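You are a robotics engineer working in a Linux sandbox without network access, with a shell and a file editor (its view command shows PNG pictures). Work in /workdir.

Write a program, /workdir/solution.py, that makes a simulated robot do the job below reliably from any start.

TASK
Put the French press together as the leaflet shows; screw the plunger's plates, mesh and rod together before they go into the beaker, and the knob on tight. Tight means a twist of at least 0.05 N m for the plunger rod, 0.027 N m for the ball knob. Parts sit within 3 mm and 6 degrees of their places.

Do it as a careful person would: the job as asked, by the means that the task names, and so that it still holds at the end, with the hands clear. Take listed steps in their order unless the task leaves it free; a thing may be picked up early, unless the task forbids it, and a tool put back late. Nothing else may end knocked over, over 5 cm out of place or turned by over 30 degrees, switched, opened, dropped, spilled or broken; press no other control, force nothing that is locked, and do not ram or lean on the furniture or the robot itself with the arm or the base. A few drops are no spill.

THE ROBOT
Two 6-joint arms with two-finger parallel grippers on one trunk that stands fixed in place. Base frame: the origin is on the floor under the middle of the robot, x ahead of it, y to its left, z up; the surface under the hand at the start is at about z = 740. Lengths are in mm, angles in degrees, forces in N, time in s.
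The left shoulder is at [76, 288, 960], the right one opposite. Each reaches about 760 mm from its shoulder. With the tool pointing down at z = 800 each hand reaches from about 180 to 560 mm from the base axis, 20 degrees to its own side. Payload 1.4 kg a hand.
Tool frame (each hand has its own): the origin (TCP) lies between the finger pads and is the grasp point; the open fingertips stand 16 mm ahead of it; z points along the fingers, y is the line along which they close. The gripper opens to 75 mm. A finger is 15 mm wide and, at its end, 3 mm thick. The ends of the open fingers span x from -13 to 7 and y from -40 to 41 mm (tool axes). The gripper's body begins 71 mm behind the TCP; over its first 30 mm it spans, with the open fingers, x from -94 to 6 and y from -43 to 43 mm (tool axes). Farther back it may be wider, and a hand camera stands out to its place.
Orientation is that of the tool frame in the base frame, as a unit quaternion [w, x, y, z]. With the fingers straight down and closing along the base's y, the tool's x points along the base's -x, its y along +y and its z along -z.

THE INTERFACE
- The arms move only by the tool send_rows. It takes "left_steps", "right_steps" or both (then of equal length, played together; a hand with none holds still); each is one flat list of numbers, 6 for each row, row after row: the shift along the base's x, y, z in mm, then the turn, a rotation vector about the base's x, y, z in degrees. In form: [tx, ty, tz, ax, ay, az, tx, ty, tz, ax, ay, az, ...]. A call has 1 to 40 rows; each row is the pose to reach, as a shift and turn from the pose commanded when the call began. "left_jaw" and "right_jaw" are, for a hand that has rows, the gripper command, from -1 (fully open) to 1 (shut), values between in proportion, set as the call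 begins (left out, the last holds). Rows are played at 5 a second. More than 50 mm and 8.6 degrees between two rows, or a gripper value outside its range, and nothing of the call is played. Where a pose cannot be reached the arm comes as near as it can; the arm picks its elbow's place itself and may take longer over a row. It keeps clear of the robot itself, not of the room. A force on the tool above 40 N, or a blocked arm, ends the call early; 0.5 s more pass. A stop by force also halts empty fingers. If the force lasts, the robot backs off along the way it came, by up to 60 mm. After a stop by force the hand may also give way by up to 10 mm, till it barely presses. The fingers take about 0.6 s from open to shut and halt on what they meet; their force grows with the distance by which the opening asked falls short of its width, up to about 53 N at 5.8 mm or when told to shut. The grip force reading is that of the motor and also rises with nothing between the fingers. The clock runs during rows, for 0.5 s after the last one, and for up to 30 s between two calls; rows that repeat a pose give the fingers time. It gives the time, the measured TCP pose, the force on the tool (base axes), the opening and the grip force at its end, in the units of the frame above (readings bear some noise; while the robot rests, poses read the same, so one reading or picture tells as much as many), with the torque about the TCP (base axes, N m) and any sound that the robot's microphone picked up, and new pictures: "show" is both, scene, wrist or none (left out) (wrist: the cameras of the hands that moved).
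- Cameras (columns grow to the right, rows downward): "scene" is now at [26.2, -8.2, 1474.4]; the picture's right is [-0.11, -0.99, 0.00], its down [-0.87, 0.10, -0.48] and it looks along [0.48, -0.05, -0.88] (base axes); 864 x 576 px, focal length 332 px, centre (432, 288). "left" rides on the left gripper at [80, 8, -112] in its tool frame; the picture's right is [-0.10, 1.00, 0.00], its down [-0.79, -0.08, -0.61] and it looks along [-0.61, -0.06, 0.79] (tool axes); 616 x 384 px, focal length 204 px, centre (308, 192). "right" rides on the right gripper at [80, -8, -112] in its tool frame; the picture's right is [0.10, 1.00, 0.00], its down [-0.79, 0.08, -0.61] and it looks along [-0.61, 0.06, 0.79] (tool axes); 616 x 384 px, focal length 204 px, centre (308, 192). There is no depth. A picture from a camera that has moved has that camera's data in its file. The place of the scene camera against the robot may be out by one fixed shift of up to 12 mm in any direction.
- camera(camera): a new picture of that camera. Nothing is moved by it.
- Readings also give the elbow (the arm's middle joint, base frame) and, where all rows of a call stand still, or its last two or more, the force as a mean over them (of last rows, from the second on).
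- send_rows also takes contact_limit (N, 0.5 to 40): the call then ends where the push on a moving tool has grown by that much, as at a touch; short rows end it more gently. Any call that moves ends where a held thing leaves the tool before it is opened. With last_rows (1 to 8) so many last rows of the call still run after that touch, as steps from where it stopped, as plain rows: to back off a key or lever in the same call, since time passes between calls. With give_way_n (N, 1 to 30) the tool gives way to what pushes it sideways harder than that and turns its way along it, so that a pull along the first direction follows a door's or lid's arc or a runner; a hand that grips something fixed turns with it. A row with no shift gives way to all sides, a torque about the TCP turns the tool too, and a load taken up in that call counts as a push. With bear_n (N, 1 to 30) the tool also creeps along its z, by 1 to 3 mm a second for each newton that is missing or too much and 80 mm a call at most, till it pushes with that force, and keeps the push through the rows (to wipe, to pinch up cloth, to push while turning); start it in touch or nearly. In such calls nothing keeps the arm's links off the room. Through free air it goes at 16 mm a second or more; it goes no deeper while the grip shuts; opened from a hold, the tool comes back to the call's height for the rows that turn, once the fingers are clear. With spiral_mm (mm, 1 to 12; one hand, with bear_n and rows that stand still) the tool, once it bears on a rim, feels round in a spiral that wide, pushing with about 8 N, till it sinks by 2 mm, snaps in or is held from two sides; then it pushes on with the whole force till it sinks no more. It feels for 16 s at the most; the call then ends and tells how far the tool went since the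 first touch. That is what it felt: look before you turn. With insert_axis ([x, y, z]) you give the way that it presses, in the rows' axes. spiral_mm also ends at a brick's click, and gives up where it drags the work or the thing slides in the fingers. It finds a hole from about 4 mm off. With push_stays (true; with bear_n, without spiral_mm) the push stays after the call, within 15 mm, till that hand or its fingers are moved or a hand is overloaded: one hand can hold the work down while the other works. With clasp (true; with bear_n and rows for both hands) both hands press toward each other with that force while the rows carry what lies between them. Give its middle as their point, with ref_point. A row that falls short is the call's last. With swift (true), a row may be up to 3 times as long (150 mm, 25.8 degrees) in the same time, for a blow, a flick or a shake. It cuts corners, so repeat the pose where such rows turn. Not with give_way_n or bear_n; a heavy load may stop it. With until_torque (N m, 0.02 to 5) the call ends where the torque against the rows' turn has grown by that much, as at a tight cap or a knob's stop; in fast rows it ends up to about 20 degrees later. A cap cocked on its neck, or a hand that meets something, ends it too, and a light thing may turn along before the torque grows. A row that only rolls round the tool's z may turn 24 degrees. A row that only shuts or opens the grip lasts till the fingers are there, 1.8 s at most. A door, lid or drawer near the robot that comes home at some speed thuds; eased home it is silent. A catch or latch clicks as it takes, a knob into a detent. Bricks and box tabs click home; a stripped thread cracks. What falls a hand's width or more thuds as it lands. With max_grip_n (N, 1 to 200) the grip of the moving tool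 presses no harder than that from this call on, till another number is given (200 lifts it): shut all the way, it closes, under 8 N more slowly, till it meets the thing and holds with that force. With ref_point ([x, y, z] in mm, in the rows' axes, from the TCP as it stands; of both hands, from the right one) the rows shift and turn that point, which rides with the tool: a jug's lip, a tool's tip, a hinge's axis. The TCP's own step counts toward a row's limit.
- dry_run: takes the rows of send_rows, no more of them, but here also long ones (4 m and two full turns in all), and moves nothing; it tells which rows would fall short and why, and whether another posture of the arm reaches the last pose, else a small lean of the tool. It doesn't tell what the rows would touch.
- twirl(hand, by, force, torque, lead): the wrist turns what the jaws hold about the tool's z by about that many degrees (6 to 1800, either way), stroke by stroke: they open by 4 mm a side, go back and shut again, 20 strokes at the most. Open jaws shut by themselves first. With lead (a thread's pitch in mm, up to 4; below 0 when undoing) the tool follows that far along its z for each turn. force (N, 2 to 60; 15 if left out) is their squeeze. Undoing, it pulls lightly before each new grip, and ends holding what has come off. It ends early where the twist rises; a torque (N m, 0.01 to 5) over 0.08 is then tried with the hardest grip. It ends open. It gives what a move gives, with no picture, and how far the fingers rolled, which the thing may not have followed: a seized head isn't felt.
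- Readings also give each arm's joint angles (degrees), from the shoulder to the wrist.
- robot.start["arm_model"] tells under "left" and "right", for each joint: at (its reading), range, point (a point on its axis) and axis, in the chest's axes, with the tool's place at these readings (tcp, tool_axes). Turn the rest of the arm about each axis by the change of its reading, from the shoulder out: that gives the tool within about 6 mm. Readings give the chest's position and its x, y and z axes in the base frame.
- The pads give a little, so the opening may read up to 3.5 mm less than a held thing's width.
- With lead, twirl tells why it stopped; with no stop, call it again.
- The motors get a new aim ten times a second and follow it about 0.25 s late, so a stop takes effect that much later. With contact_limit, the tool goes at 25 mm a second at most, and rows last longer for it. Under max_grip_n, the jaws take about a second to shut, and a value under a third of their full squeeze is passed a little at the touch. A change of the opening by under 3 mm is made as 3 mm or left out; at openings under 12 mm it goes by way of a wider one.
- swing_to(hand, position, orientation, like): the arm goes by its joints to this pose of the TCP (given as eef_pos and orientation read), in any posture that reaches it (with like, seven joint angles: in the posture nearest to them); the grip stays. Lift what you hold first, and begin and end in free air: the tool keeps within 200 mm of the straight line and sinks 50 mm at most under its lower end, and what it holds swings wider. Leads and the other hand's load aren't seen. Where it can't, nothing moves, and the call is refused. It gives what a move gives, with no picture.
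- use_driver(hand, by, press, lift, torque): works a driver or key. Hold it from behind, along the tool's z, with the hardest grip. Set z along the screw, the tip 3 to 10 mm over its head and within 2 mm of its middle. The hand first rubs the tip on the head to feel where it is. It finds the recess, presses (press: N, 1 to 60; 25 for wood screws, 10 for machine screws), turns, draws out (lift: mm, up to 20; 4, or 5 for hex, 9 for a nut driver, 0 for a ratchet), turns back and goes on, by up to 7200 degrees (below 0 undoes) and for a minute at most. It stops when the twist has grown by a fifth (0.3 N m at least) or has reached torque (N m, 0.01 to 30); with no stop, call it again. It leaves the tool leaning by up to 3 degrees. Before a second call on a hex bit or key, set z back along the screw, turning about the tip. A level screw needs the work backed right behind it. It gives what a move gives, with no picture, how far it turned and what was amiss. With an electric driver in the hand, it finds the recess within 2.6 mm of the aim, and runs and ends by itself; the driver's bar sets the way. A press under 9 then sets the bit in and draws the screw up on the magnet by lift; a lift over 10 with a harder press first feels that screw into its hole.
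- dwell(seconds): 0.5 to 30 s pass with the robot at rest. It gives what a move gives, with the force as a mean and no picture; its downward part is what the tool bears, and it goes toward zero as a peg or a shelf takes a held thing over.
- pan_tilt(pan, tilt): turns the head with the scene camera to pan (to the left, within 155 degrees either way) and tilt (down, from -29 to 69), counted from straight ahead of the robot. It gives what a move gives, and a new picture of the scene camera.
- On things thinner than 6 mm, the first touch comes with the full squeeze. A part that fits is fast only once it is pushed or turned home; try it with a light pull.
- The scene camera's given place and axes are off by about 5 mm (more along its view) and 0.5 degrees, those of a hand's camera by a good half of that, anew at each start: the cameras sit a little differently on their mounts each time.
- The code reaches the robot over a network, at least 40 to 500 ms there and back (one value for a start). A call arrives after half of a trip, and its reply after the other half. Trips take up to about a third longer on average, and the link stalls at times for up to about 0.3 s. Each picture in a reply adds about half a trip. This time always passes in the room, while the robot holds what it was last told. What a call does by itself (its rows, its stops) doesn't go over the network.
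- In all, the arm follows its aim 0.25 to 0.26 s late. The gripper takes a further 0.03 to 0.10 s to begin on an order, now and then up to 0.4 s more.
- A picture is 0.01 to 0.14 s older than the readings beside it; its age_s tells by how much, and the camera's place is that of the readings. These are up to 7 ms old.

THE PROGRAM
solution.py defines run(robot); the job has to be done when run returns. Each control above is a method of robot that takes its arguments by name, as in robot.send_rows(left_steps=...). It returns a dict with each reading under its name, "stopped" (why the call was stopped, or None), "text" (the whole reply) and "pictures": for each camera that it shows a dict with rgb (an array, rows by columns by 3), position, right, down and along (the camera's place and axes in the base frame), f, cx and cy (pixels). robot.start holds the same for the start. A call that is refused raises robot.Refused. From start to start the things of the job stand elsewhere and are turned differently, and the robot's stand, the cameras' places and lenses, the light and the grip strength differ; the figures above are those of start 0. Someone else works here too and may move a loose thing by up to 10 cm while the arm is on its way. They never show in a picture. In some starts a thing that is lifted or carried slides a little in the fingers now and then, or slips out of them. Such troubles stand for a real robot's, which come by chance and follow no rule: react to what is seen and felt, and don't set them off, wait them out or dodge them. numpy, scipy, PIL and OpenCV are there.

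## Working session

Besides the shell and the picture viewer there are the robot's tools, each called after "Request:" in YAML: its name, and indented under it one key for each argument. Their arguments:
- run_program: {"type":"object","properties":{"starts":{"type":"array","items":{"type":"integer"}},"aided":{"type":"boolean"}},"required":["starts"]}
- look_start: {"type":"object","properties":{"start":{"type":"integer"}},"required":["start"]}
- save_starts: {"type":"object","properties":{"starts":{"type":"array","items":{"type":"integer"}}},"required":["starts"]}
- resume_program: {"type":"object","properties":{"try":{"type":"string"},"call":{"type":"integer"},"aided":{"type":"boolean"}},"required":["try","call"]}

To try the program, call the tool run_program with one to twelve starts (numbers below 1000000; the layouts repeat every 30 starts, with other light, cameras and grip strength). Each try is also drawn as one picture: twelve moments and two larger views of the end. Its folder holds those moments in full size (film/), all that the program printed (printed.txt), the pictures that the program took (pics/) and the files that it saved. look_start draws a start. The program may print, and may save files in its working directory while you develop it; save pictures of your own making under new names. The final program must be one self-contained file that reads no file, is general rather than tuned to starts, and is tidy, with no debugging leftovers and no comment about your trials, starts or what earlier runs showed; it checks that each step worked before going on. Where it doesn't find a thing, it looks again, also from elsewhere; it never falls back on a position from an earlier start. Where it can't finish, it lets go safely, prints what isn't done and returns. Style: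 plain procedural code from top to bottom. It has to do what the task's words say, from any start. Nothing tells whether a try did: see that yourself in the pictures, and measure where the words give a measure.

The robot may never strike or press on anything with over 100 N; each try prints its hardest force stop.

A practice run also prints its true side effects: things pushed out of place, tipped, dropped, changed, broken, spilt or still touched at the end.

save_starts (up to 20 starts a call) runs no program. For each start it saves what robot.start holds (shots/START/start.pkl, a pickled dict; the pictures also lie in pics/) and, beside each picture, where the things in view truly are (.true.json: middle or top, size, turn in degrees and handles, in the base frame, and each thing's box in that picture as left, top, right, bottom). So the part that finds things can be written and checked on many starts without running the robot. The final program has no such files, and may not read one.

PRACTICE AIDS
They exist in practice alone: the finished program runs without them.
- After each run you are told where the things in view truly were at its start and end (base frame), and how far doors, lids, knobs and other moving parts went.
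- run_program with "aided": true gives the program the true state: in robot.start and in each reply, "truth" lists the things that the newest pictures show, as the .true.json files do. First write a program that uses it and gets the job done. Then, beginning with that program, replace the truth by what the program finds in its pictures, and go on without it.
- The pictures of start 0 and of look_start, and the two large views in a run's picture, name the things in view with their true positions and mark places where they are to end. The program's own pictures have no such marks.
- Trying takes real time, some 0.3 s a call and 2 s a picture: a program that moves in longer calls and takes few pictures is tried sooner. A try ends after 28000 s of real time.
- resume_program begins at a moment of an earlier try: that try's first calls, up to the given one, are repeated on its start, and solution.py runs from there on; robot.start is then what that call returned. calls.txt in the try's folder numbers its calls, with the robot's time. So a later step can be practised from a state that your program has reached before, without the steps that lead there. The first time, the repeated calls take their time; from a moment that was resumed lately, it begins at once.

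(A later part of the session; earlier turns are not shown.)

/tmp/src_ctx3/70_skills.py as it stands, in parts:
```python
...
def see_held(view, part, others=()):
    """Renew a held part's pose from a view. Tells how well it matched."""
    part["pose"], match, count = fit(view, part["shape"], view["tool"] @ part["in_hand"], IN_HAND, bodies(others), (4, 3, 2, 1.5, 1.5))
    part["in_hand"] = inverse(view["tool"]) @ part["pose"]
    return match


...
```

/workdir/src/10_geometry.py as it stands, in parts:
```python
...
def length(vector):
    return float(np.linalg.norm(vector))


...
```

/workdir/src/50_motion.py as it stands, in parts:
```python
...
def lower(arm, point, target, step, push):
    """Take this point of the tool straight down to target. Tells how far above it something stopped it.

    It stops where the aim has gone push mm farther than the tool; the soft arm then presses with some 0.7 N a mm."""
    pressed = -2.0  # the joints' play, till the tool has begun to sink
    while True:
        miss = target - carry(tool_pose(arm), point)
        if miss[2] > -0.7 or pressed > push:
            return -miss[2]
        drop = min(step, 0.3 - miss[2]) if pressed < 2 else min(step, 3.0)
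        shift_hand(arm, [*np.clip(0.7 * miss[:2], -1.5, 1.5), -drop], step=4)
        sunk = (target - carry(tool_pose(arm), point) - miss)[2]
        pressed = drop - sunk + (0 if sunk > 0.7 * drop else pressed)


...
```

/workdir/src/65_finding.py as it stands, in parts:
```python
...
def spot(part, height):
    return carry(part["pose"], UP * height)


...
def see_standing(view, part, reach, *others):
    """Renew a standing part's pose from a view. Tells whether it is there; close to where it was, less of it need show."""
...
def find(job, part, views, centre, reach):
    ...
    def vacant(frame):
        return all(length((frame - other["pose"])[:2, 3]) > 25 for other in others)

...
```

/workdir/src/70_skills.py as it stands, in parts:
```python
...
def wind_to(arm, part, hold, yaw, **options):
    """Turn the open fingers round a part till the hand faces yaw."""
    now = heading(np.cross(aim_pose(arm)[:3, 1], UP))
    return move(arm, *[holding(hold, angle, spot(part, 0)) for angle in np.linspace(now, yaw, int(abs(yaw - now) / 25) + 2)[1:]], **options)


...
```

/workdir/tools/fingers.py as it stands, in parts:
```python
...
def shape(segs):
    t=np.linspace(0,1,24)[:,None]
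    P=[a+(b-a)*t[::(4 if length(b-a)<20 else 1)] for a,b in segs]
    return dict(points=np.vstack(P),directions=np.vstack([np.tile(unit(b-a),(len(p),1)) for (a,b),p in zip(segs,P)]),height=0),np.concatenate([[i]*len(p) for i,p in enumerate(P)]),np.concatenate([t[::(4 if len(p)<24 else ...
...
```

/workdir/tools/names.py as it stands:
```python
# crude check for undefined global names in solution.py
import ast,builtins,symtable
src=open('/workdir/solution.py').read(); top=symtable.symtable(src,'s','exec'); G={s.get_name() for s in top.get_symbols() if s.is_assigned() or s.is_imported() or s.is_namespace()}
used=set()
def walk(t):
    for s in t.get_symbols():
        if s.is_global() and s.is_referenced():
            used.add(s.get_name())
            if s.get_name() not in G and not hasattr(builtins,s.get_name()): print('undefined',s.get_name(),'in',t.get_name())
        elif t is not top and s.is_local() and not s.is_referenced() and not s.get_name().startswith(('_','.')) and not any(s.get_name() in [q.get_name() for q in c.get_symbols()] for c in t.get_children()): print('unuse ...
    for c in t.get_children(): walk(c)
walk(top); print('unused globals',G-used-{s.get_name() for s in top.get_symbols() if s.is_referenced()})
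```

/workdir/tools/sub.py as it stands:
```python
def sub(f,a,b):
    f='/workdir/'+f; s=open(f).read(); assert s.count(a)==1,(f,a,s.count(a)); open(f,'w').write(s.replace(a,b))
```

```bash
cd /workdir && cat src/70_skills.py
```

```text
# ---------------------------------------------------------------- taking, aiming and setting down

def planned_hold(part, pitch, side=1):
    """The pose that a part will have in a hand that takes it with this pitch."""
    axes = tool_axes(0, pitch)
    return inverse(pose([0, side * part["aside"], part["grip"]] - axes @ [-7 if part["aside"] else -2, 0, part["depth"]], axes))


def holding(in_hand, yaw, place):
    """The pose of a tool that faces yaw and holds its load upright, with the foot at place."""
    up = in_hand[:3, 2]
    forward = unit(np.cross([0, 1, 0], up))
    axes = rotation(UP * yaw) @ np.array([forward, np.cross(up, forward), up])
    return pose(place - axes @ in_hand[:3, 3], axes)


def best_stance(arm, holds, place, rise, opening, things):
    """Of these holds, the first that reaches from place up by rise, and a yaw at which the hand has room."""
    options = []
    for twist in (0, 15, -15, 30, -30, 45, -45, 60, -60, 80, -80):
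        yaw = bearing(arm, place) + twist
        for hold in holds:
            tool = holding(hold, yaw, place)
            if reaches(arm, shifted(tool, UP * rise)) and reaches(arm, tool):
                gap = room(np.vstack([hand_posts(arm, tool, opening - shut) for shut in (0, 15, 30)]), things)
                if gap > 14:
                    return hold, yaw
                options.append((gap - abs(twist) / 30, hold, yaw))
                break
    if not options or max(option[0] for option in options) < -4:
        raise Mishap(f"the {arm['side']} hand can't get at {np.round(place)}")
    return max(options, key=lambda option: option[0])[1:]


def holds_for(arm, part, highest, side=1):
    """The ways to hold a part, by rising pitch, in which the hand can bring its foot to the place highest."""
    holds = [planned_hold(part, pitch, side) for pitch in range(0, 52, 3)]
    while holds and not reaches(arm, holding(holds[0], bearing(arm, highest), highest)):
        holds.pop(0)
    return holds


def come_down_on(job, arm, part, holds, opening):
    """Bring the open fingers round a part, looking on the way. Tells whether it was where it had been seen."""
    rims = [dict(shape=TRAY, pose=tray) for tray in job["trays"] if not at_home(part, spot(part, 0), 8)]
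    hold, yaw = best_stance(arm, holds, spot(part, 0), 60, opening, apart_from(job, part) + rims)
    above = holding(hold, yaw, spot(part, 60))
    if not see_standing(travel(arm, above, apart_from(job), opening=opening, rest=2, look=True), part, 16):
        return False
    if not see_standing(move(arm, holding(hold, yaw, spot(part, 34 if part["grip"] > 50 else 18)), rest=2, look=True), part, 4):
        return False
    goal = holding(hold, yaw, spot(part, 0))
    shift_hand(arm, goal[:3, 3] - tool_pose(arm)[:3, 3], step=8)
    steer(arm, np.zeros(3), goal[:3, 3], 1.0)
    return see_standing(look_now(arm), part, 3)


def check_load(arm, view, *others):
    """Make sure that the load, which hangs free, is still in the hand, and see how it lies there."""
    load = arm["load"]
    if not grips(arm, load["width"]):
        raise Mishap(f"the {load['name']} has slipped out of the fingers")
    see_slide(view, load, *others)
    see_held(view, load, *others)


def take(job, arm, part, highest, side=1):
    """Grip and lift a part so that its foot can be brought to the place highest, unless the hand has it already."""
    opening = min(75, part["width"] + 32)
    for _ in range(4):
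        if arm["load"] is part:
            return
        if come_down_on(job, arm, part, holds_for(arm, part, highest, side), opening):
            view = set_fingers(arm, 0, max_grip_n=part["squeeze"], look=True)
            if grips(arm, part["width"]):
                arm["load"], arm["way_back"] = part, []
                see_gripped(view, part)
                shift_hand(arm, UP * 14, step=4)
                check_load(arm, shift_hand(arm, UP * (11 + part["slack"]), step=10, look=True))
                return
            set_fingers(arm, opening)
        raise_hand(arm, 25)
        look_for(job, arm, part, spot(part, 0), 115)
    raise Mishap(f"the {part['name']} can't be gripped")


def bring(job, arm, tip, guide, mouth, seat):
    """Carry the load to above the part guide, turned so that the hand has room down to where it will sit. Gives that yaw."""
    load = arm["load"]
    for _ in range(3):
        yaw = best_stance(arm, [load["in_hand"]], spot(guide, seat), mouth - tip - seat + 10, 75, apart_from(job, load, guide))[1]
        ahead = within_reach(arm, holding(load["in_hand"], yaw, spot(guide, mouth - tip + 15 + load["slack"]) + 30 * level(yaw)))
        view = travel(arm, ahead, apart_from(job), rest=2, look=True)
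        check_load(arm, view)
        if see_standing(view, guide, 16, load):
            job["errand"] = dict(arm=arm, part=load, guide=guide, seat=seat, outlook=ahead)
            arm["way_back"] = [holding(load["in_hand"], yaw, spot(guide, mouth - tip + 11))]
            move(arm, within_reach(arm, shifted(arm["way_back"][0], UP * load["slack"])), *arm["way_back"], step=10)
            return yaw
        look_for(job, arm, guide, spot(guide, 0), 115)
    raise Mishap(f"the {guide['name']} isn't where it was seen")


def align(arm, tip, guide, target):
    """Bring the point at height tip of the load to target, given from the foot of the standing part guide."""
    load = arm["load"]
    for _ in range(5):
        view = look_now(arm)
        check_load(arm, view, guide)
        see_standing(view, guide, 3, load)
        goal = spot(guide, 0) + target
        if lean(load["pose"][:3, 2]) > 1.2:
            move(arm, turned(aim_pose(arm), righting(load["pose"][:3, 2]), spot(load, tip)))
        elif length((goal - spot(load, tip)) * [1, 1, 0.3]) < 0.9:
            return
        steer(arm, carry(load["in_hand"], UP * tip), goal, 0.6)


def feel_down(arm, tip, guide, target, step, push):
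    """Lower the load's point at height tip toward target. Gives the height that it gets to; both count from guide's foot."""
    return target[2] + lower(arm, carry(arm["load"]["in_hand"], UP * tip), spot(guide, 0) + target, step, push)


def thread_on(arm, tip, guide, mouth, least, most, yaw, push):
    """Lower the load's point at height tip through the mouth of guide, by least to most. Tells how deep it went.

    Where it catches, it is tried at the likeliest place beside that is left."""
    load, line = arm["load"], np.arange(-4.8, 4.9, 0.3)
    ahead, left = (cells.ravel() for cells in np.meshgrid(line, line))
    places = np.outer(ahead, level(yaw)) + np.outer(left, level(yaw + 90))
    chance, height = np.exp(-0.5 * (ahead / 2) ** 2 - 0.5 * (left / 1.4) ** 2), mouth + 5
    for _ in range(16):
        beside = places[chance.argmax()]
        align(arm, tip, guide, beside + UP * height)
        depth = mouth - feel_down(arm, tip, guide, beside + UP * (mouth - most), 2.5, push)
        if depth > least and grips(arm, load["width"]):
            return depth
        view = look_now(arm)
        see_held(view, load, guide)
        see_standing(view, guide, 3, load)
        misses = np.linalg.norm((places + spot(guide, 0) - spot(load, tip))[:, :2], axis=1)
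        chance *= 1 - 0.9 * np.exp(-(misses / 1.3) ** 4)
        if depth < -3:
            sight = carry(load["in_hand"], UP * tip) - (arm["mount"] @ arm["given_mount"])[:3, 3]
            hold_at(load, shifted(load["in_hand"], sight * min(-depth - 1, 5) / abs(sight @ load["in_hand"][:3, 2])))
        height = mouth + 5 - max(depth, 0)
        shift_hand(arm, UP * (push + 4), step=5)
    raise Mishap(f"the {load['name']} doesn't go onto the {guide['name']}")


def set_home(arm, tip, guide, seat, step):
    """Lower the load till it, or the fingertips, rest with its point at height tip about seat above the foot of guide."""
    for beside in [0 * UP] + [1.5 * level(angle) for angle in (0, 180, 90, 270, 45, 225, 135, 315)]:
        if feel_down(arm, tip, guide, beside + UP * (seat + 12), step, 6) < seat + 14:
            if feel_down(arm, tip, guide, beside + UP * (seat - 8), 3, 5.5) < seat + 9:
                return
        shift_hand(arm, UP * 10, step=5)
    raise Mishap(f"the {arm['load']['name']} doesn't go home")


def let_go(arm, rise):
    """Take the push off, open the fingers and rise. Gives a view from there."""
    shift_hand(arm, UP * max(0.0, -sag(arm) - 2))
    set_fingers(arm, min(75, arm["load"]["width"] + 16))
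    arm["load"] = None
    return raise_hand(arm, rise, rest=2, look=True)


def put_down(job, arm, place):
    """Stand the load on the table. Tells whether it is seen there."""
    load = arm["load"]
    place = place + UP * foot_height(load)
    yaw = best_stance(arm, [load["in_hand"]], place, 30, load["width"] + 16, apart_from(job, load))[1]
    check_load(arm, travel(arm, holding(load["in_hand"], yaw, place + UP * (18 + load["slack"])), apart_from(job), look=True))
    move(arm, holding(load["in_hand"], yaw, place + UP * 12), step=8)
    lower(arm, load["in_hand"][:3, 3], place - UP * 10, 3, 4)
    put_at(load, pose(place, rotation(UP * heading((tool_pose(arm) @ load["in_hand"])[:2, 0]))))
    return see_standing(let_go(arm, 55), load, 12)


def join(load, guide, seat):
    """Note that the load now sits on guide, with its foot seat above that part's foot."""
    put_at(load, pose(spot(guide, seat), rotation(UP * heading(load["pose"][:2, 0]))))
    stack = guide["stack"] + load["stack"]
    for part in stack:
        part["stack"] = stack


def sits(view, part, guide, seat, margin=0.0):
    """Whether a view shows a part upright on guide, with its foot seat above that part's foot, and more plainly than what it is to cover."""
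    put_at(part, pose(spot(guide, seat), rotation(UP * heading(part["pose"][:2, 0]))))
    bare = locate(view, guide["shape"], guide["pose"], 5, STANDING)[1] if guide["name"] in ("bottom plate", "spring plate", "collar") else 0
    return locate(view, part["shape"], part["pose"], 5, STANDING, covering(part, guide))[1] > max(bare, part["plain"] + margin)


def leave_on(arm, guide, seat, rise):
    """Let go of the load, and make sure that it sits on guide."""
    load = arm["load"]
    view = let_go(arm, rise)
    if not sits(view, load, guide, seat):
        raise Mishap(f"the {load['name']} doesn't sit on the {guide['name']}")
    join(load, guide, seat)
    see_standing(view, load, 5)


def leave_in(arm, guide, seat, rise):
    """Let go of the load, which has been felt to rest inside guide, and make sure that this has stayed in its place."""
    load = arm["load"]
    if not see_standing(let_go(arm, rise), guide, 16):
        raise Mishap(f"the {guide['name']} has moved under the {load['name']}")
    join(load, guide, seat)


# ---------------------------------------------------------------- screwing

def stand_on_thread(job, arm, guide, mouth, play):
    """Stand the load on a thread, into which it sinks by play, and leave the open fingers round it.

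    The thread's tip, mouth above the foot of guide, is first felt with the flat beside the load's hole."""
    load = arm["load"]
    yaw = bring(job, arm, 0, guide, mouth, mouth - play - 6)
    for side in (90, -90, 0, 180):
        beside = 5.2 * level(yaw + side)
        align(arm, 0, guide, beside + UP * (mouth + 7))
        felt = feel_down(arm, 0, guide, beside + UP * (mouth - 7), 2, 3)
        move(arm, *arm["way_back"], step=5)
        if felt > mouth - 5:
            if thread_on(arm, 0, guide, felt, 0.55 * play, play + 5, yaw, 3.5) < play + 3.5:
                join(load, guide, mouth - play)
                let_go(arm, 0)
                return
            break
    raise Mishap(f"the {load['name']} doesn't meet its thread")


def wrist_sweep(arm, part):
    """A hold on a standing part, and the yaws between which the hand can turn it."""
    for half in (100, 90, 80, 65, 50):
        yaws = bearing(arm, spot(part, 0)) + np.linspace(half, -half, 9)
        for pitch in range(0, 22, 3):
            hold = planned_hold(part, pitch)
            if all(reaches(arm, holding(hold, yaw, spot(part, 0)), 4) for yaw in yaws[[4, 0, 8, 2, 6]]):
                return hold, yaws
    raise Mishap(f"the {arm['side']} hand can't turn the {part['name']} there")


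def get_round(job, arm, part):
    """Bring the open fingers round a part that is to be screwed, unless they are there."""
    for _ in range(4):
        if length(tool_pose(arm)[:3, 3] - spot(part, part["grip"])) < 20:
            return
        if not come_down_on(job, arm, part, [wrist_sweep(arm, part)[0]], part["width"] + 30):
            raise_hand(arm, 25)
            look_for(job, arm, part, spot(part, 0), 115)
    raise Mishap(f"the fingers don't get round the {part['name']}")


def wind_to(arm, part, hold, yaw, **options):
    """Turn the open fingers round a part till the hand faces yaw."""
    now = heading(np.cross(aim_pose(arm)[:3, 1], UP))
    return move(arm, *[holding(hold, angle, spot(part, 0)) for angle in np.linspace(now, yaw, int(abs(yaw - now) / 25) + 2)[1:]], **options)


def grip_at(arm, part, guide, hold, yaw, width, squeeze):
    """Wind the open fingers to yaw, centre them on a part that stands on guide, and shut them."""
    if not see_standing(wind_to(arm, part, hold, yaw, rest=2, look=True), guide, 8):
        raise Mishap(f"the {guide['name']} isn't seen under the hand")
    steer(arm, hold[:3, 3], spot(part, 0), 1.0)
    set_fingers(arm, 0, max_grip_n=squeeze)
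    if not grips(arm, width):
        raise Mishap(f"the fingers missed the {part['name']}")


def run_down(arm, part, guide, seat, turns, squeeze):
    """With the open fingers round a part, spin it clockwise, stroke by stroke, down a thread of 1 mm pitch toward seat."""
    hold, yaws = wrist_sweep(arm, part)
    while part["turns"] < turns:
        grip_at(arm, part, guide, hold, yaws[0], part["width"], squeeze)
        sunk = carry(tool_pose(arm), hold[:3, 3])[2] - spot(part, 0)[2]
        move(arm, *[holding(hold, yaw, spot(part, sunk - 3)) for yaw in yaws])
        send(arm, [arm["aim"]] * 2, opening=part["width"] + 30)
        part["turns"] += (yaws[0] - yaws[-1]) / 360
        part["pose"][2, 3] = max(part["pose"][2, 3] - (yaws[0] - yaws[-1]) / 360, spot(guide, seat)[2])


def tighten(arm, part, guide, hold, yaw, width, force, torque):
    """Turn a part a short way while pressing it down, so that friction holds what it is screwed to.

    Tells whether the twist reached torque, or was so great that the holes of guide turned along."""
    grip_at(arm, part, guide, hold, yaw, width, 200)
    path, spin = [arm["aim"]], heading(guide["pose"][:2, 0])
    for angle in range(2, 29, 2):
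        path.append(solve(arm, turned(aim_pose(arm), -UP * angle, tool_pose(arm)[:3, 3]), path[-1])[0])
    send(arm, [pressing(arm, path[0], force * min(k / 7, 1)) for k in range(1, 10)])
    send(arm, [pressing(arm, joints, force) for joints in path], until_torque=torque)
    tight = arm["tight"]
    if not tight:
        send(arm, [pressing(arm, path[-1], force * k / 5) for k in range(4, -1, -1)])
    set_fingers(arm, width + 30)
    holes = guide["shape"]["holes"][0]
    if not tight and holes and see_standing(wind_to(arm, part, hold, yaw, rest=2, look=True), guide, 8):
        tight = abs(wrapped(heading(guide["pose"][:2, 0]) - spin, 360 / holes)) > 8
    return tight
```

```bash
cd /workdir && cat src/80_job.py src/90_run.py
```

```text
# ---------------------------------------------------------------- the job

def new_job(robot):
    parts = [new_part("frame", FRAME, 0.33, 89, 5, 5.5, 200, aside=32.4), new_part("beaker", BEAKER, 0.28, 113, 4, 60, 25),
             new_part("bottom plate", PLATE, 0.55, 5, 10, 50, 30), new_part("mesh", MESH, 0.5, 1, 6.5, 51.5, 30, perch=12),
             new_part("spring plate", SPRING, 0.46, 3, 6, 52, 30, perch=12), new_part("rod", ROD_IN_SOCKET, 0.42, 125, 0, 6, 200, slack=30),
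             new_part("collar", COLLAR, 0.28, 21, 10.5, 59.5, 25), new_part("lid", LID, 0.44, 12, 10.5, 59.5, 25),
             new_part("knob", KNOB, 0.38, 12.3, 6, 27.3, 200)]
    return dict(parts=parts, robot=robot, left=new_arm(robot, "left"), right=new_arm(robot, "right"), **{part["name"]: part for part in parts})


def survey(job):
    """Calibrate both arms and find the trays and all parts."""
    park(job["left"])
    park(job["right"])
    for pan, tilt in [(0, 55), (12, 48), (-12, 62), (0, 40)]:
        scene = job["scene"] = scene_view(job["robot"], pan, tilt)
        job["trays"] = [find_tray(scene, blue) for blue in (0, 1)]
        if all(tray is not None for tray in job["trays"]):
            break
    else:
        raise Mishap("the two trays are not to be seen")
    for side, names in [("left", ["bottom plate", "spring plate", "rod", "mesh"]), ("right", ["lid", "collar", "knob", "beaker"])]:
        arm = job[side]
        job["trays"], views = calibrate(arm, job["trays"])
        centre = job["trays"][side == "left"][:3, 3]
        for name in names:
            if not find(job, job[name], views[:4], centre, 100):
                look_for(job, arm, job[name], centre, 130)
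        if side == "left":
            park(arm)
    look_for(job, job["right"], job["frame"], (job["trays"][0] + job["trays"][1])[:3, 3] / 2, 140)
    job["place"] = work_place(job, job["frame"], [job["left"], job["right"]])
    for arm in (job["right"], job["left"]):
        for radius in (455, 300):
            touch_table(arm, free_places(job, 35, 30, 255), radius, job["place"], apart_from(job))
        fit_arm(arm, job["trays"])
        if arm is job["right"]:
            park(arm)


def free_places(job, from_edge, from_trays, from_robot):
    """The places on the table that keep these distances from its edge, from the trays and from the robot."""
    places, colours, seen = table_map(job["scene"], TABLE)
    _, labels = cv2.connectedComponents((~seen | (colours.mean(2) < 0.5)).astype(np.uint8))
    floor = np.isin(labels, labels[0][labels[0] > 0])
    free = 2 * cv2.distanceTransform(np.pad(~floor, 1).astype(np.uint8), cv2.DIST_L2, 5)[1:-1, 1:-1] > from_edge
    for tray in job["trays"]:
        free &= np.linalg.norm(np.maximum(np.abs(carry(inverse(tray), places)[..., :2]) - 100, 0), axis=2) > from_trays
    return places[free & (places[..., 0] > from_robot)]


def work_place(job, part, arms):
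    """The free place on the table for a part that is nearest to the shoulders of these arms."""
    places = free_places(job, 80, 58, 300)
    distances = np.max([np.linalg.norm((places - arm["shoulder"])[:, :2], axis=1) - 17 * arm["sign"] for arm in arms], axis=0)
    for other in apart_from(job, part):
        gaps = np.linalg.norm((places - spot(other, 0))[:, :2], axis=1) - other["shape"]["radius"]
        distances += 20 * np.maximum(95 - gaps, 0)
    return places[distances.argmin()]


def fetch_frame(job):
    """Stand the frame where both hands can work above it."""
    frame, place = job["frame"], job["place"]
    arm, other = sorted((job["left"], job["right"]), key=lambda arm: (arm["load"] is None, length(spot(frame, 0) - arm["shoulder"])))
    if arm["load"] is None and length((place - spot(frame, 0))[:2]) < 25:
        return
    clear_away(other)
    side = 1 if frame["pose"][:3, 0] @ level(bearing(arm, spot(frame, 0)) + 90) < 0 else -1
    take(job, arm, frame, place + UP * 40, side)
    if not put_down(job, arm, place):
        look_for(job, arm, frame, place, 60)


def seat_beaker(job):
    arm, beaker, frame = job["right"], job["beaker"], job["frame"]
    clear_away(job["left"])
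    take(job, arm, beaker, spot(frame, 115))
    yaw = bring(job, arm, 0, frame, 98, 10)
    thread_on(arm, 0, frame, 98, 5, 10, yaw, 5.5)
    set_home(arm, 0, frame, 10, 12)
    leave_in(arm, frame, 10, 50)


def stack_disc(job, disc, guide, mouth, seat):
    """Put the mesh or the spring plate on the bottom plate's stud, which ends mouth above the foot of guide."""
    arm = job["left"]
    clear_away(job["right"])
    take(job, arm, disc, spot(guide, mouth + 25))
    yaw = bring(job, arm, 0, guide, mouth, seat)
    thread_on(arm, 0, guide, mouth, 5.5, 9.5, yaw, 3)
    leave_on(arm, guide, seat, 50)


def stack_mesh(job):
    stack_disc(job, job["mesh"], job["bottom plate"], 30, 10)


def stack_spring_plate(job):
    stack_disc(job, job["spring plate"], job["mesh"], 20, 2)


def set_rod(job):
    take(job, job["left"], job["rod"], spot(job["spring plate"], 60))
    stand_on_thread(job, job["left"], job["spring plate"], 18, 6)


def screw_rod(job):
    """Run the rod down, then tighten it by its nut, with the hand leaning so that the shaft passes the palm."""
    arm, rod, spring = job["left"], job["rod"], job["spring plate"]
    by_nut = planned_hold(dict(rod, grip=25), -48)
    get_round(job, arm, rod)
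    for turns in (6.4, 7.3, 8.4, 10):
        run_down(arm, rod, spring, 6, turns, 200)
        by_shaft, yaws = wrist_sweep(arm, rod)
        yaw = bearing(arm, spot(rod, 0)) + 112
        wind_to(arm, rod, by_shaft, yaws[0], opening=44)
        see_standing(move(arm, holding(by_nut, yaw, spot(rod, 100)), look=True), spring, 8)
        see_standing(move(arm, holding(by_nut, yaw, spot(rod, 25)), step=10, look=True), spring, 8)
        tight = all([tighten(arm, rod, spring, by_nut, yaw, 14, force, torque) for force, torque in [(15, 0.09), (18, 0.12), (18, 0.13)]])
        move(arm, holding(by_nut, yaw, spot(rod, 100)), holding(by_shaft, yaws[0], spot(rod, 0)), step=12)
        if tight:
            wind_to(arm, rod, by_shaft, yaws[4])
            see_standing(raise_hand(arm, 55, look=True), spring, 16)
            rod.update(shape=PLUNGER, pose=spring["pose"] @ pose(UP * 6), grip=115)
            return
    raise Mishap("the rod doesn't get tight")


def sink_plunger(job):
    arm, rod, frame = job["left"], job["rod"], job["frame"]
    take(job, arm, rod, spot(frame, 195))
    yaw = bring(job, arm, -18, frame, 135, 31)
    thread_on(arm, -18, frame, 135, 17, 24, yaw, 4.5)
    set_home(arm, -18, frame, 13, 10)
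    leave_in(arm, frame, 31, 62)


def seat_collar(job):
    arm, collar, frame = job["right"], job["collar"], job["frame"]
    clear_away(job["left"])
    take(job, arm, collar, spot(frame, 200))
    yaw = bring(job, arm, 0, frame, 186, 118.5)
    move(arm, holding(collar["in_hand"], yaw, spot(frame, 145)), step=10)
    thread_on(arm, 0, frame, 135, 5, 10, yaw, 5.5)
    set_home(arm, 0, frame, 118.5, 4)
    leave_on(arm, frame, 118.5, 72)


def seat_lid(job):
    arm, lid, collar = job["right"], job["lid"], job["collar"]
    take(job, arm, lid, spot(collar, 82))
    yaw = bring(job, arm, 0, collar, 67.5, 18)
    thread_on(arm, 0, collar, 67.5, 6, 12, yaw, 4)
    set_home(arm, 0, collar, 18, 8)
    leave_on(arm, collar, 18, 62)


def set_knob(job):
    take(job, job["right"], job["knob"], spot(job["lid"], 64))
    stand_on_thread(job, job["right"], job["lid"], 49.5, 3.5)


def screw_knob(job):
    arm, knob, lid = job["right"], job["knob"], job["lid"]
    get_round(job, arm, knob)
    for turns in (6.9, 8, 9, 10):
        run_down(arm, knob, lid, 40, turns, 15)
        hold, yaws = wrist_sweep(arm, knob)
        tight = [tighten(arm, knob, lid, hold, yaws[4] + 14, knob["width"], force, torque) for force, torque in [(15, 0.09), (20, 0.1), (20, 0.04)]]
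        if tight[-1]:
            view = raise_hand(arm, 35, look=True)
            if see_standing(view, lid, 8) and sits(view, knob, lid, 40):
                return
            raise Mishap("the knob doesn't sit on the rod")
    raise Mishap("the knob doesn't get tight")


STEPS = [(survey, "finding the parts"), (fetch_frame, "standing the frame within reach"), (seat_beaker, "the beaker in the frame"),
         (stack_mesh, "the mesh on the bottom plate"), (stack_spring_plate, "the spring plate on the mesh"),
         (set_rod, "the rod on the stud"), (screw_rod, "screwing the rod tight"), (sink_plunger, "the plunger in the beaker"),
         (seat_collar, "the collar in the beaker"), (seat_lid, "the lid on the collar"), (set_knob, "the knob on the rod"),
         (screw_knob, "screwing the knob tight")]


def got_home(job, margin, arm, part, guide, seat, outlook):
    """Look whether a part that has left the hand sits in its place, and note it if so."""
    if sits(travel(arm, outlook, apart_from(job, part), rest=2, look=True), part, guide, seat, margin):
        join(part, guide, seat)
    return part["stack"] is guide["stack"]


def recover(job):
    """After a mishap: take the hands back out of the work, and look for what has left them. Tells whether that is in its place."""
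    for arm in (job["left"], job["right"]):
        load, errand = arm["load"], job["errand"]
        send(arm, [arm["aim"]] * 3)
        if load and grips(arm, load["width"]):
            while arm["way_back"]:
                move(arm, arm["way_back"].pop(), step=6)
            continue
        arm["load"], hand = None, tool_pose(arm)
        set_fingers(arm, 75)
        if errand and errand["arm"] is arm and got_home(job, 0.17 if load else 0, **errand):
            return True
        if load:
            put_at(load, pose([*carry(hand, load["in_hand"][:3, 3])[:2], TABLE + foot_height(load)]))
            look_for(job, arm, load, spot(load, 0), 115)
        clear_away(arm)
    return False


def finish(job):
    """Stand what the hands hold on the table, and take them clear."""
    for arm in (job["left"], job["right"]):
        if arm["load"]:
            put_down(job, arm, work_place(job, arm["load"], [arm]))
        clear_away(arm)


def succeeds(job, action):
    try:
        return action(job) is not False
    except (Mishap, job["robot"].Refused) as trouble:
        print(trouble)
        return False


def run(robot):
    job = new_job(robot)
    for number, (step, _) in enumerate(STEPS):
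        for _ in range(4):
            job["errand"] = None
            if succeeds(job, step) or succeeds(job, recover):
                break
        else:
            succeeds(job, finish)
            print("Not done:", "; ".join(words for _, words in STEPS[number:]))
            return
    succeeds(job, finish)
    print("The French press is together.")
```

```bash
cd /workdir && rm -rf /tmp/src_032 && cp -r src /tmp/src_032 && cat tools/hooks.py | head -120; cat tools/T; ls runs 2>/dev/null | tail -30; ls
```

```text
# ================= DEV HOOKS =================
import pickle as _pk, time as _time, traceback as _tb, base64 as _b64, zlib as _zl, sys as _sys
np.set_printoptions(precision=1,suppress=True,linewidth=220)
_LOG=open('log.txt','w'); _D=dict(T={},views=[],calls=0,t=0,last={},snap={}); _JOB={}
_NAMES={'frame':'copper frame','beaker':'glass beaker','mesh':'mesh disc','rod':'plunger rod','collar':'strainer collar','lid':'copper lid','knob':'ball knob'}
_SHAPES={'frame':FRAME,'beaker':BEAKER,'bottom plate':PLATE,'mesh':MESH,'spring plate':SPRING,'rod':ROD,'sock':ROD_IN_SOCKET,'plunger':PLUNGER,'collar':COLLAR,'lid':LID,'knob':KNOB}
def log(*a): print(f"[{_D['calls']} {_D['t']:.0f}]",*[np.round(x,2) if isinstance(x,(float,np.floating)) else x for x in a],file=_LOG,flush=True)
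class _P(_pk.Pickler):
    def persistent_id(s,o):
        if isinstance(o,_Wrap): return 'robot'
        if isinstance(o,dict):
            for n,sh in _SHAPES.items():
                if o is sh: return n
            if 'field' in o: return 'view'
def _snap():
    import io
    if _JOB:
        b=io.BytesIO(); _P(b).dump((_JOB['job'],_D['T'])); _D['snap'][_D['calls']]=_zl.compress(b.getvalue())
def restore(robot):
    import io
    class U(_pk.Unpickler):
        def persistent_load(s,i): return robot if i=='robot' else _SHAPES.get(i)
    job,T=U(io.BytesIO(_zl.decompress(_b64.b64decode(STATE)))).load(); _D['T']={**T,**_D['T']}; _JOB['job']=job; _D['calls']=STATE_CALL
    return job
class _Wrap:
    def __init__(s,r): s._r=r; s.start=r.start; s.Refused=r.Refused; s._t(r.start)
    def _t(s,r):
        for t in r.get('truth') or []: _D['T'][t['name']]=t
        if 't' in r: _D['t']=r['t']; _D['last']=r
    def __getattr__(s,n):
        def f(**k):
            _snap(); r=getattr(s._r,n)(**k); _D['calls']+=1; s._t(r)
            ex=[l for l in r['text'].split('\n') if not l.startswith(('t:','left_','right_','chest','head pan','taken'))and 'joints allow' not in l]
            if ex or r.get('stopped'): log('   >>',n,r.get('stopped'),ex)
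            return r
        return f
def truth(n):
    t=_D['T'].get(_NAMES.get(n,n))
    if not t: return ''
    c=np.array([*t['centre'][:2],t['foot_top_z'][0]],float)
    if n=='frame': c-=21*level(t['yaw'])
    return f"{c[0]:.0f} {c[1]:.0f} {c[2]:.0f} t{t.get('tilt')} y{t.get('yaw'):.0f}"
_hand_view=hand_view
def hand_view(arm,picture):
    v=_hand_view(arm,picture); v['id']=len(_D['views'])
    _D['views'].append(dict(picture={k:x for k,x in picture.items() if k!='rgb'},file='v%d.png'%v['id'],side=arm['side'],camera=v['camera'],tool=v['tool'],opening=v['opening'],joints=v['joints'],call=_D['calls'],T=dict(_D['T']),fits=[],open=_zl.compress(np.packbits(v['open'])),fingers={k:_zl.compress(np.packbits(m)) for k,m in v['fingers'].items()}))
    cv2.imwrite('v%d.png'%v['id'],np.asarray(picture['rgb'])[...,::-1],[cv2.IMWRITE_PNG_COMPRESSION,1])
    return v
_calibrate=calibrate
def calibrate(arm,trays):
    trays,views=_calibrate(arm,trays)
    for v in views: _D['views'][v['id']].update(camera=v['camera'],tool=v['tool'])
    log('cal',arm['side'],arm['offsets'],arm['mount'][:3,3],len(views)); return trays,views
_run=run
def run(robot):
    t0=_time.time()
    try: _run(_Wrap(robot))
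    except Exception: log(_tb.format_exc()); print(_tb.format_exc()[-200:])
    finally:
        log('real',_time.time()-t0,'cpu',_time.process_time()); _D.pop('last'); _pk.dump(_D,open('dev.pkl','wb'))
_fit=fit; _FITS=[]
def fit(*a,**k): r=_fit(*a,**k); _FITS.append(r); return r
_locate=locate
def locate(*a,**k): r=_locate(*a,**k); _FITS.append(r); return r
def _seen(fn,held):
    def f(view,part,*a,**k):
        _FITS.clear(); ok=fn(view,part,*a,**k); fr,m,n=max([f for f in _FITS if f[0] is part['pose'] or np.allclose(f[0],part['pose'])] or _FITS,key=lambda f:f[1])
        if 'id' in view: _D['views'][view['id']]['fits'].append((_NAMES.get(part['name'],part['name']),fr.copy(),held,m,n,bool(ok)))
        log('  v%s'%view.get('id'),'held' if held else 'stand',part['name'],fr[:3,3],'m',m,n,'' if ok else 'NO!',*(('in',part['in_hand'][:3,3],part['in_hand'][:2,2]*57.3,'lean',round(lean(fr[:3,2]),1),'op',view['opening']) if held else ('y',round(heading(fr[:2,0])),'dz',round(_fit(view,part['shape'],fr,[20,20,5,.05,.05,5],covering(part,*a[1:]))[0][2,3]-fr[2,3],1))),'|',truth(part['name']))
        return ok
    return f
see_standing=_seen(see_standing,False); see_held=_seen(see_held,True)
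_see_slide=see_slide
def see_slide(view,part,*a):
    b=part['in_hand']; _see_slide(view,part,*a)
    if part['in_hand'] is not b: log('  v%s SLIDE'%view.get('id'),part['name'],b[:3,3],part['in_hand'][:3,3],part['in_hand'][:2,2]*57.3)
_find=find
def find(job,part,views,*a,**k):
    _JOB['job']=job; ok=_find(job,part,views,*a,**k); log('find',part['name'],ok,[v['id'] for v in views],part['pose'][:3,3] if ok else '','|',truth(part['name'])); return ok
_send=send
def send(arm,*g,**k):
    r=_send(arm,*g,**k)
    if _D.get('verbose'): log('      mv',tool_pose(arm)[:3,3],'lag',(aim_pose(arm)-tool_pose(arm))[:3,3],'F',arm['force'],'op',arm['opening'],_D['last'][arm['side']+'_grasp_force'])
    return r
def _logged(name):
    fn=globals()[name]
    def f(*a,**k):
        try: r=fn(*a,**k)
        except Exception as e:
            if 'parts' in a[0] and len(a)==1: log('!!!',name,repr(e),_tb.format_exc().split('\n')[-7:-2] if not isinstance(e,Mishap) else '')
            raise
        if name=='best_stance': log(name,'pitch',round(lean(-r[0][:3,2])),'twist',round(r[1]-bearing(a[0],a[2])))
        elif name=='fit_arm': log(name,a[0]['offsets'],a[0]['stand'][:3,3],[t[:2,3] for t in r],[round(carry(true_chain(a[0],j)[0],FINGERTIP)[2],1) for j in a[0]['touches']])
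        elif name=='touch_table': log(name,carry(true_chain(a[0],a[0]['touches'][-1])[0],FINGERTIP))
        else: log(name.upper() if 'parts' in a[0] and len(a)==1 else name,*[x['name'] for x in a if isinstance(x,dict) and 'name' in x],'' if r is None or isinstance(r,dict) else r,rels() if name in ('grip_at','tighten','screw_rod','screw_knob') else '')
        return r
    globals()[name]=f
def rels():
    T=_D['T']; y=lambda n:T.get(n,{}).get('yaw',0)
    return f"r-b {wrapped(y('plunger rod')-y('bottom plate')):.0f} k-r {wrapped(y('ball knob')-y('plunger rod')):.0f} | {truth('rod')} | {truth('knob')}"
for _n in ['feel_down','take','best_stance','thread_on','let_go','grip_at','tighten','fit_arm','touch_table','sits','set_home','put_down','recover']+[s.__name__ for s,_ in STEPS]:
    if _n in globals(): _logged(_n)
STEPS=[(globals()[s.__name__],w) for s,w in STEPS]
#!/bin/bash
# tools/T RUN : pecks and tightening per start
for r in /workdir/runs/$1_*; do echo -n "$(basename $r | cut -c10-): "; awk '/ take /{p=substr($4,1,3); n=0} /feel_down/{n++} /thread_on/{if(n>1+(p=="kno"||(p=="rod"&&!rod)))printf "%s:%d ",p,n; if(p=="rod")rod=1; n=0} /!!!/{printf "!%s ",$4} /SLIDE/{printf "S-%s ",substr($5,1,3)} /crack/{printf "CRACK "} /thud/{printf "THUD "} /grip_at rod/{pre=$8} /the torque grew/{s=$0; sub(/.*stopped in row /,"",s); sub(/ .*/,"",s); row="r" s} / tighten rod/{if(!a++)printf "| R %s",pre; printf ">%s%s%s",$9,($7=="True"?"":"F"),row; row=""} /SCREW_ROD/{printf " "} /grip_at knob/{pre=$9} / tighten knob/{if(!b++)printf "| K %s",pre; printf ">%s%s%s",$10,($6=="True"?"":"F"),row; row=""}' $r/log.txt; echo; done
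031_start100
031_start101
031_start90
031_start91
031_start92
031_start93
031_start94
031_start95
031_start96
031_start97
031_start98
031_start99
032_start102
032_start103
032_start104
032_start105
032_start106
032_start107
032_start108
032_start109
032_start48
032_start81
032_start95
032_start97
033_start101
033_start103
033_start106
033_start109
033_start90
033_start95
exp
pics
runs
shots
solution.py
src
start0
tools
view
```

```bash
cd /workdir && for s in 107 109; do grep -n -B14 -A8 "isn't seen under" runs/032_start$s/log.txt | cut -c1-220; echo; done; cat tools/show.py
```

```text
145-[264 505] grip_at rod spring plate  r-b -87 k-r 88 | 343 289 765 t0 y173 | 446 -198 744 t0 y-99
146-[267 521]   v79 stand spring plate [341.3 291.  756. ] m 0.98 66  y 84 dz -1.1 | 342 289 756 t0 y-59
147-[269 524] grip_at rod spring plate  r-b 77 k-r -73 | 342 289 764 t0 y-26 | 446 -198 744 t0 y-99
148-[272 540]   v80 stand spring plate [340.3 291.  756. ] m 0.99 66  y 84 dz -1.3 | 341 289 756 t0 y-61
149-[274 543] grip_at rod spring plate  r-b -119 k-r 125 | 341 289 764 t0 y136 | 446 -198 744 t0 y-99
150-[277 560]   v81 stand spring plate [339.4 291.  756. ] m 0.99 67  y 117 dz -1.5 | 340 289 756 t0 y-63
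151-[278 562] grip_at rod spring plate  r-b 43 k-r -35 | 340 289 763 t0 y-64 | 446 -198 744 t0 y-99
152-[281 578]   v82 stand spring plate [337.8 290.7 756. ] m 0.98 66  y 150 dz -1.5 | 339 289 756 t0 y-66
153-[283 581] grip_at rod spring plate  r-b -152 k-r 163 | 339 289 763 t0 y98 | 446 -198 744 t0 y-99
154-[286 597]   v83 stand spring plate [333.3 292.1 756. ] m 0.91 69  y 176 dz -1.2 | 335 290 756 t0 y-77
155-[289 601] grip_at rod spring plate  r-b 20 k-r 2 | 334 290 762 t0 y-101 | 446 -198 744 t0 y-99
156-[293 620]   v84 stand spring plate [339.2 298.  756. ] m 0.45 69 NO! y -179 dz 0.7 | 335 301 756 t0 y100
157-[294 623]   v85 stand spring plate [341.  288.8 756. ] m 0.44 64 NO! y -152 dz -0.6 | 335 301 756 t0 y100
158-[295 625]   v86 stand spring plate [339.3 284.3 756. ] m 0.41 63 NO! y -171 dz -0.3 | 335 301 756 t0 y100
159:[295 625] !!! screw_rod Mishap("the spring plate isn't seen under the hand") 
160-[300 636] RECOVER False 
161-[300 636] best_stance pitch 0 twist 0
162-[301 638]   v87 stand rod [334.4 300.1 762. ] m 0.78 67  y -159 dz -1.7 | 334 302 762 t0 y65
163-[302 640]   v88 stand rod [333.6 300.7 762. ] m 0.7 83  y -159 dz -2.0 | 334 302 762 t0 y65
164-[307 645]   v89 stand rod [333.7 299.4 762. ] m 0.72 94  y -159 dz -0.3 | 334 302 762 t0 y65
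165-[309 652]   v90 stand spring plate [330.9 304.4 756. ] m 0.94 72  y -152 dz -1.5 | 335 301 756 t0 y100
166-[310 654]   v91 stand spring plate [332.2 304.3 756. ] m 0.94 72  y -152 dz -3.6 | 335 301 756 t0 y100
167-[311 656]   v92 stand spring plate [332.6 304.2 756. ] m 0.97 71  y -152 dz -3.7 | 335 301 756 t0 y100

299-[538 776] grip_at rod spring plate  r-b -127 k-r 135 | 454 238 764 t1 y128 | 491 -254 744 t0 y-97
300-[541 792]   v144 stand spring plate [453.4 234.  756. ] m 0.98 67  y 21 dz 1.5 | 455 237 756 t0 y-51
301-[544 796] grip_at rod spring plate  r-b 34 k-r -25 | 454 238 763 t1 y-72 | 491 -254 744 t0 y-97
302-[547 812]   v145 stand spring plate [453.5 233.9 756. ] m 1.0 66  y 55 dz 1.8 | 454 237 756 t0 y-52
303-[549 815] grip_at rod spring plate  r-b -164 k-r 174 | 453 238 763 t1 y89 | 491 -254 744 t0 y-97
304-[552 831]   v146 stand spring plate [450.2 230.2 756. ] m 0.94 70  y 77 dz 1.7 | 451 234 756 t0 y-67
305-[557 837] grip_at rod spring plate  r-b 11 k-r 14 | 449 234 762 t1 y-111 | 491 -254 744 t0 y-97
306-[561 855]   v147 stand spring plate [453.5 226.7 756. ] m 0.48 72  y 102 dz -0.3 | 447 239 756 t0 y104
307-[562 858]   v148 stand spring plate [454.4 223.8 756. ] m 0.48 71  y 104 dz -0.4 | 447 239 756 t0 y104
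308-[563 860]   v149 stand spring plate [454.5 223.6 756. ] m 0.51 70  y 104 dz -0.3 | 447 239 756 t0 y104
309-[566 863] grip_at rod spring plate  r-b 7 k-r -154 | 452 240 762 t0 y57 | 491 -254 744 t0 y-97
310-[568 869]    >> send_rows stopped in row 8 (left hand): the torque grew by the amount asked; the commanded pose is now the measured one ['stopped in row 8 (left hand): the torque grew by the amount asked; the command
311-[569 871] tighten rod spring plate True r-b -2 k-r -143 | 452 238 762 t0 y46 | 491 -254 744 t0 y-97
312-[570 872]   v150 stand spring plate [457.3 225.1 756. ] m 0.42 68 NO! y 124 dz 0.2 | 452 238 756 t0 y102
313:[570 872] !!! screw_rod Mishap("the spring plate isn't seen under the hand") 
314-[575 884] RECOVER False 
315-[575 884] best_stance pitch 0 twist 0
316-[576 887]   v151 stand rod [450.8 231.9 762. ] m 0.84 79  y -137 dz 2.6 | 452 238 762 t0 y46
317-[577 888]   v152 stand rod [451.6 232.8 762. ] m 0.81 89  y -137 dz 2.2 | 452 238 762 t0 y46
318-[580 891]   v153 stand rod [451.3 232.2 762. ] m 0.69 97  y -137 dz 1.3 | 452 238 762 t0 y46
319-[582 898]   v154 stand spring plate [450.9 239.6 756. ] m 0.88 72  y 137 dz -1.8 | 452 238 756 t0 y102
320-[583 901]   v155 stand spring plate [450.7 239.4 756. ] m 1.0 72  y 174 dz -3.1 | 452 238 756 t0 y102
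321-[584 902]   v156 stand spring plate [450.6 239.3 756. ] m 0.91 70  y 174 dz -3.6 | 452 238 756 t0 y102

exec(open('/workdir/tools/lib.py').read())
D=load(sys.argv[1]); size=int(sys.argv[2]); ims=[]
for a in sys.argv[3:]:
    raw=a.endswith('r'); i=int(a.rstrip('r')); v=getview(D,i); fits={f[0]:f[1] for f in D["views"][i]["fits"]}
    if raw or not fits:
        im=np.ascontiguousarray(np.asarray(D['views'][i]['picture']['rgb'])[::-1,::-1,::-1]); im=cv2.resize(im,None,fx=size/400,fy=size/400,interpolation=cv2.INTER_CUBIC)
    else:
        it=[(SH[n],p) for n,p in fits.items()]
        im=overlay(v,[(s,p,[o for o in it if o[1] is not p]) for s,p in it],size=size,pad=14)
    ims.append(label(im,a))
cv2.imwrite('/workdir/view/a.png',sheet(ims))
```

```bash
cd /workdir && cat > /tmp/edit1.py <<'EOF'
exec(open('tools/sub.py').read())
sub('src/50_motion.py',"pressed = -2.0  # the joints' play","pressed = -7.0  # the joints' play")
sub('src/65_finding.py',"return all(length((frame - other[\"pose\"])[:2, 3]) > 25 for other in others)",
 "return all(length((frame - other[\"pose\"])[:2, 3]) > 0.7 * (shape[\"radius\"] + other[\"shape\"][\"radius\"]) for other in others)")
sub('src/70_skills.py',"""    chance, height = np.exp(-0.5 * (ahead / 2) ** 2 - 0.5 * (left / 1.4) ** 2), mouth + 5
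    for _ in range(16):
        beside = places[chance.argmax()]
""","""    chance, height, drift = np.exp(-0.5 * (ahead / 2) ** 2 - 0.5 * (left / 1.4) ** 2), mouth + 5, np.zeros(3)
    for _ in range(16):
        beside = places[chance.argmax()] - drift
""")
sub('src/70_skills.py',"""        misses = np.linalg.norm((places + spot(guide, 0) - spot(load, tip))[:, :2], axis=1)
        chance *= 1 - 0.9 * np.exp(-(misses / 1.3) ** 4)
""","""        met = (spot(load, tip) - spot(guide, 0)) * [1, 1, 0]
        chance *= 1 - 0.6 * np.exp(-(np.linalg.norm(places - met, axis=1) / 1.6) ** 4)
        drift += 0.4 * (np.clip(met - beside, -2.5, 2.5) - drift)
""")
sub('src/70_skills.py',"if not see_standing(wind_to(arm, part, hold, yaw, rest=2, look=True), guide, 8):\n        raise","if not see_standing(wind_to(arm, part, hold, yaw, rest=2, look=True), guide, 16):\n        raise")
sub('src/80_job.py',"spot(rod, 100)), look=True), spring, 8)","spot(rod, 100)), look=True), spring, 16)")
sub('src/80_job.py',"BEAKER, 0.28, 113, 4, 60, 25)","BEAKER, 0.28, 104, 4, 60, 25, slack=20)")
EOF
python3 /tmp/edit1.py; grep -n "hold_at(load, shifted" -B3 -A3 src/70_skills.py; grep -n "beaker" runs/032_start104/log.txt | cut -c1-200 | head -50
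```

```text
145-        drift += 0.4 * (np.clip(met - beside, -2.5, 2.5) - drift)
146-        if depth < -3:
147-            sight = carry(load["in_hand"], UP * tip) - (arm["mount"] @ arm["given_mount"])[:3, 3]
148:            hold_at(load, shifted(load["in_hand"], sight * min(-depth - 1, 5) / abs(sight @ load["in_hand"][:3, 2])))
149-        height = mouth + 5 - max(depth, 0)
150-        shift_hand(arm, UP * (push + 4), step=5)
151-    raise Mishap(f"the {load['name']} doesn't go onto the {guide['name']}")
14:[14 60] find beaker True [11, 13, 15, 17] [ 501.8 -248.6  744. ] | 502 -250 744 t0 y-90
37:[78 185]   v29 stand beaker [ 499.2 -248.5  744. ] m 0.39 272  y 0 dz -3.1 | 502 -250 744 t0 y-90
38:[79 187]   v30 stand beaker [ 500.9 -247.3  744. ] m 0.39 304  y 0 dz -2.8 | 502 -250 744 t0 y-90
39:[84 192]   v31 stand beaker [ 501.7 -247.3  744. ] m 0.39 353  y 0 dz -2.4 | 502 -250 744 t0 y-90
40:[85 194]   v32 held beaker [ 501.3 -247.3  744. ] m 0.36 326  in [  4.7   0.2 117.9] [-3.  -0.1] lean 0.1 op 59.3 | 502 -250 744 t0 y-90
41:[87 197]   v33 held beaker [ 497.2 -247.1  772.1] m 0.45 325  in [  5.2   0.7 119.2] [-3.3 -0.3] lean 1.0 op 59.3 | 499 -250 773 t1 y-90
42:[87 197] take beaker  
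44:[88 202]   v34 held beaker [322.5   4.8 865.4] m 0.41 327  in [  4.8   0.4 118.4] [-3.1 -0.2] lean 3.2 op 59.3 | 321 0 862 t3 y-48
46:[90 205]   v35 held beaker [298.4 -23.8 844.3] m 0.5 325  in [  4.5   0.  118.7] [-2.9  0. ] lean 0.4 op 59.3 | 298 -25 842 t1 y-48
48:[92 207]   v36 held beaker [298.4 -24.1 843.7] m 0.48 325  in [  4.3   0.  118.9] [-2.8  0. ] lean 0.3 op 59.3 | 298 -26 842 t1 y-48
50:[94 208]   v37 held beaker [298.5 -24.2 843.6] m 0.5 325  in [  4.2  -0.1 119. ] [-2.8  0. ] lean 0.3 op 59.3 | 298 -26 842 t1 y-48
52:[99 213]   v38 held beaker [298.5 -24.1 844.8] m 0.5 325  in [  3.8   0.4 118.4] [-2.6 -0.2] lean 0.3 op 59.3 | 299 -27 843 t1 y-48
54:[104 218]   v39 held beaker [297.8 -24.4 842.3] m 0.48 325  in [  4.2   0.4 118.4] [-2.8 -0.2] lean 0.1 op 59.3 | 298 -27 840 t1 y-48
```

```bash
cd /workdir && cat > /tmp/edit2.py <<'EOF'
exec(open('tools/sub.py').read())
sub('src/70_skills.py',"""        see_held(view, load, guide)
        see_standing(view, guide, 3, load)
        met =""","""        plain = see_held(view, load, guide)
        see_standing(view, guide, 3, load)
        met =""")
sub('src/70_skills.py',"        if depth < -3:\n","        if depth < -3 and plain:  # it has slid along the line of sight\n")
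EOF
python3 /tmp/edit2.py; python3 tools/build.py tools/hooks.py; python3 tools/names.py | grep -v unused
```

```text
undefined STATE in restore
undefined STATE_CALL in restore
```

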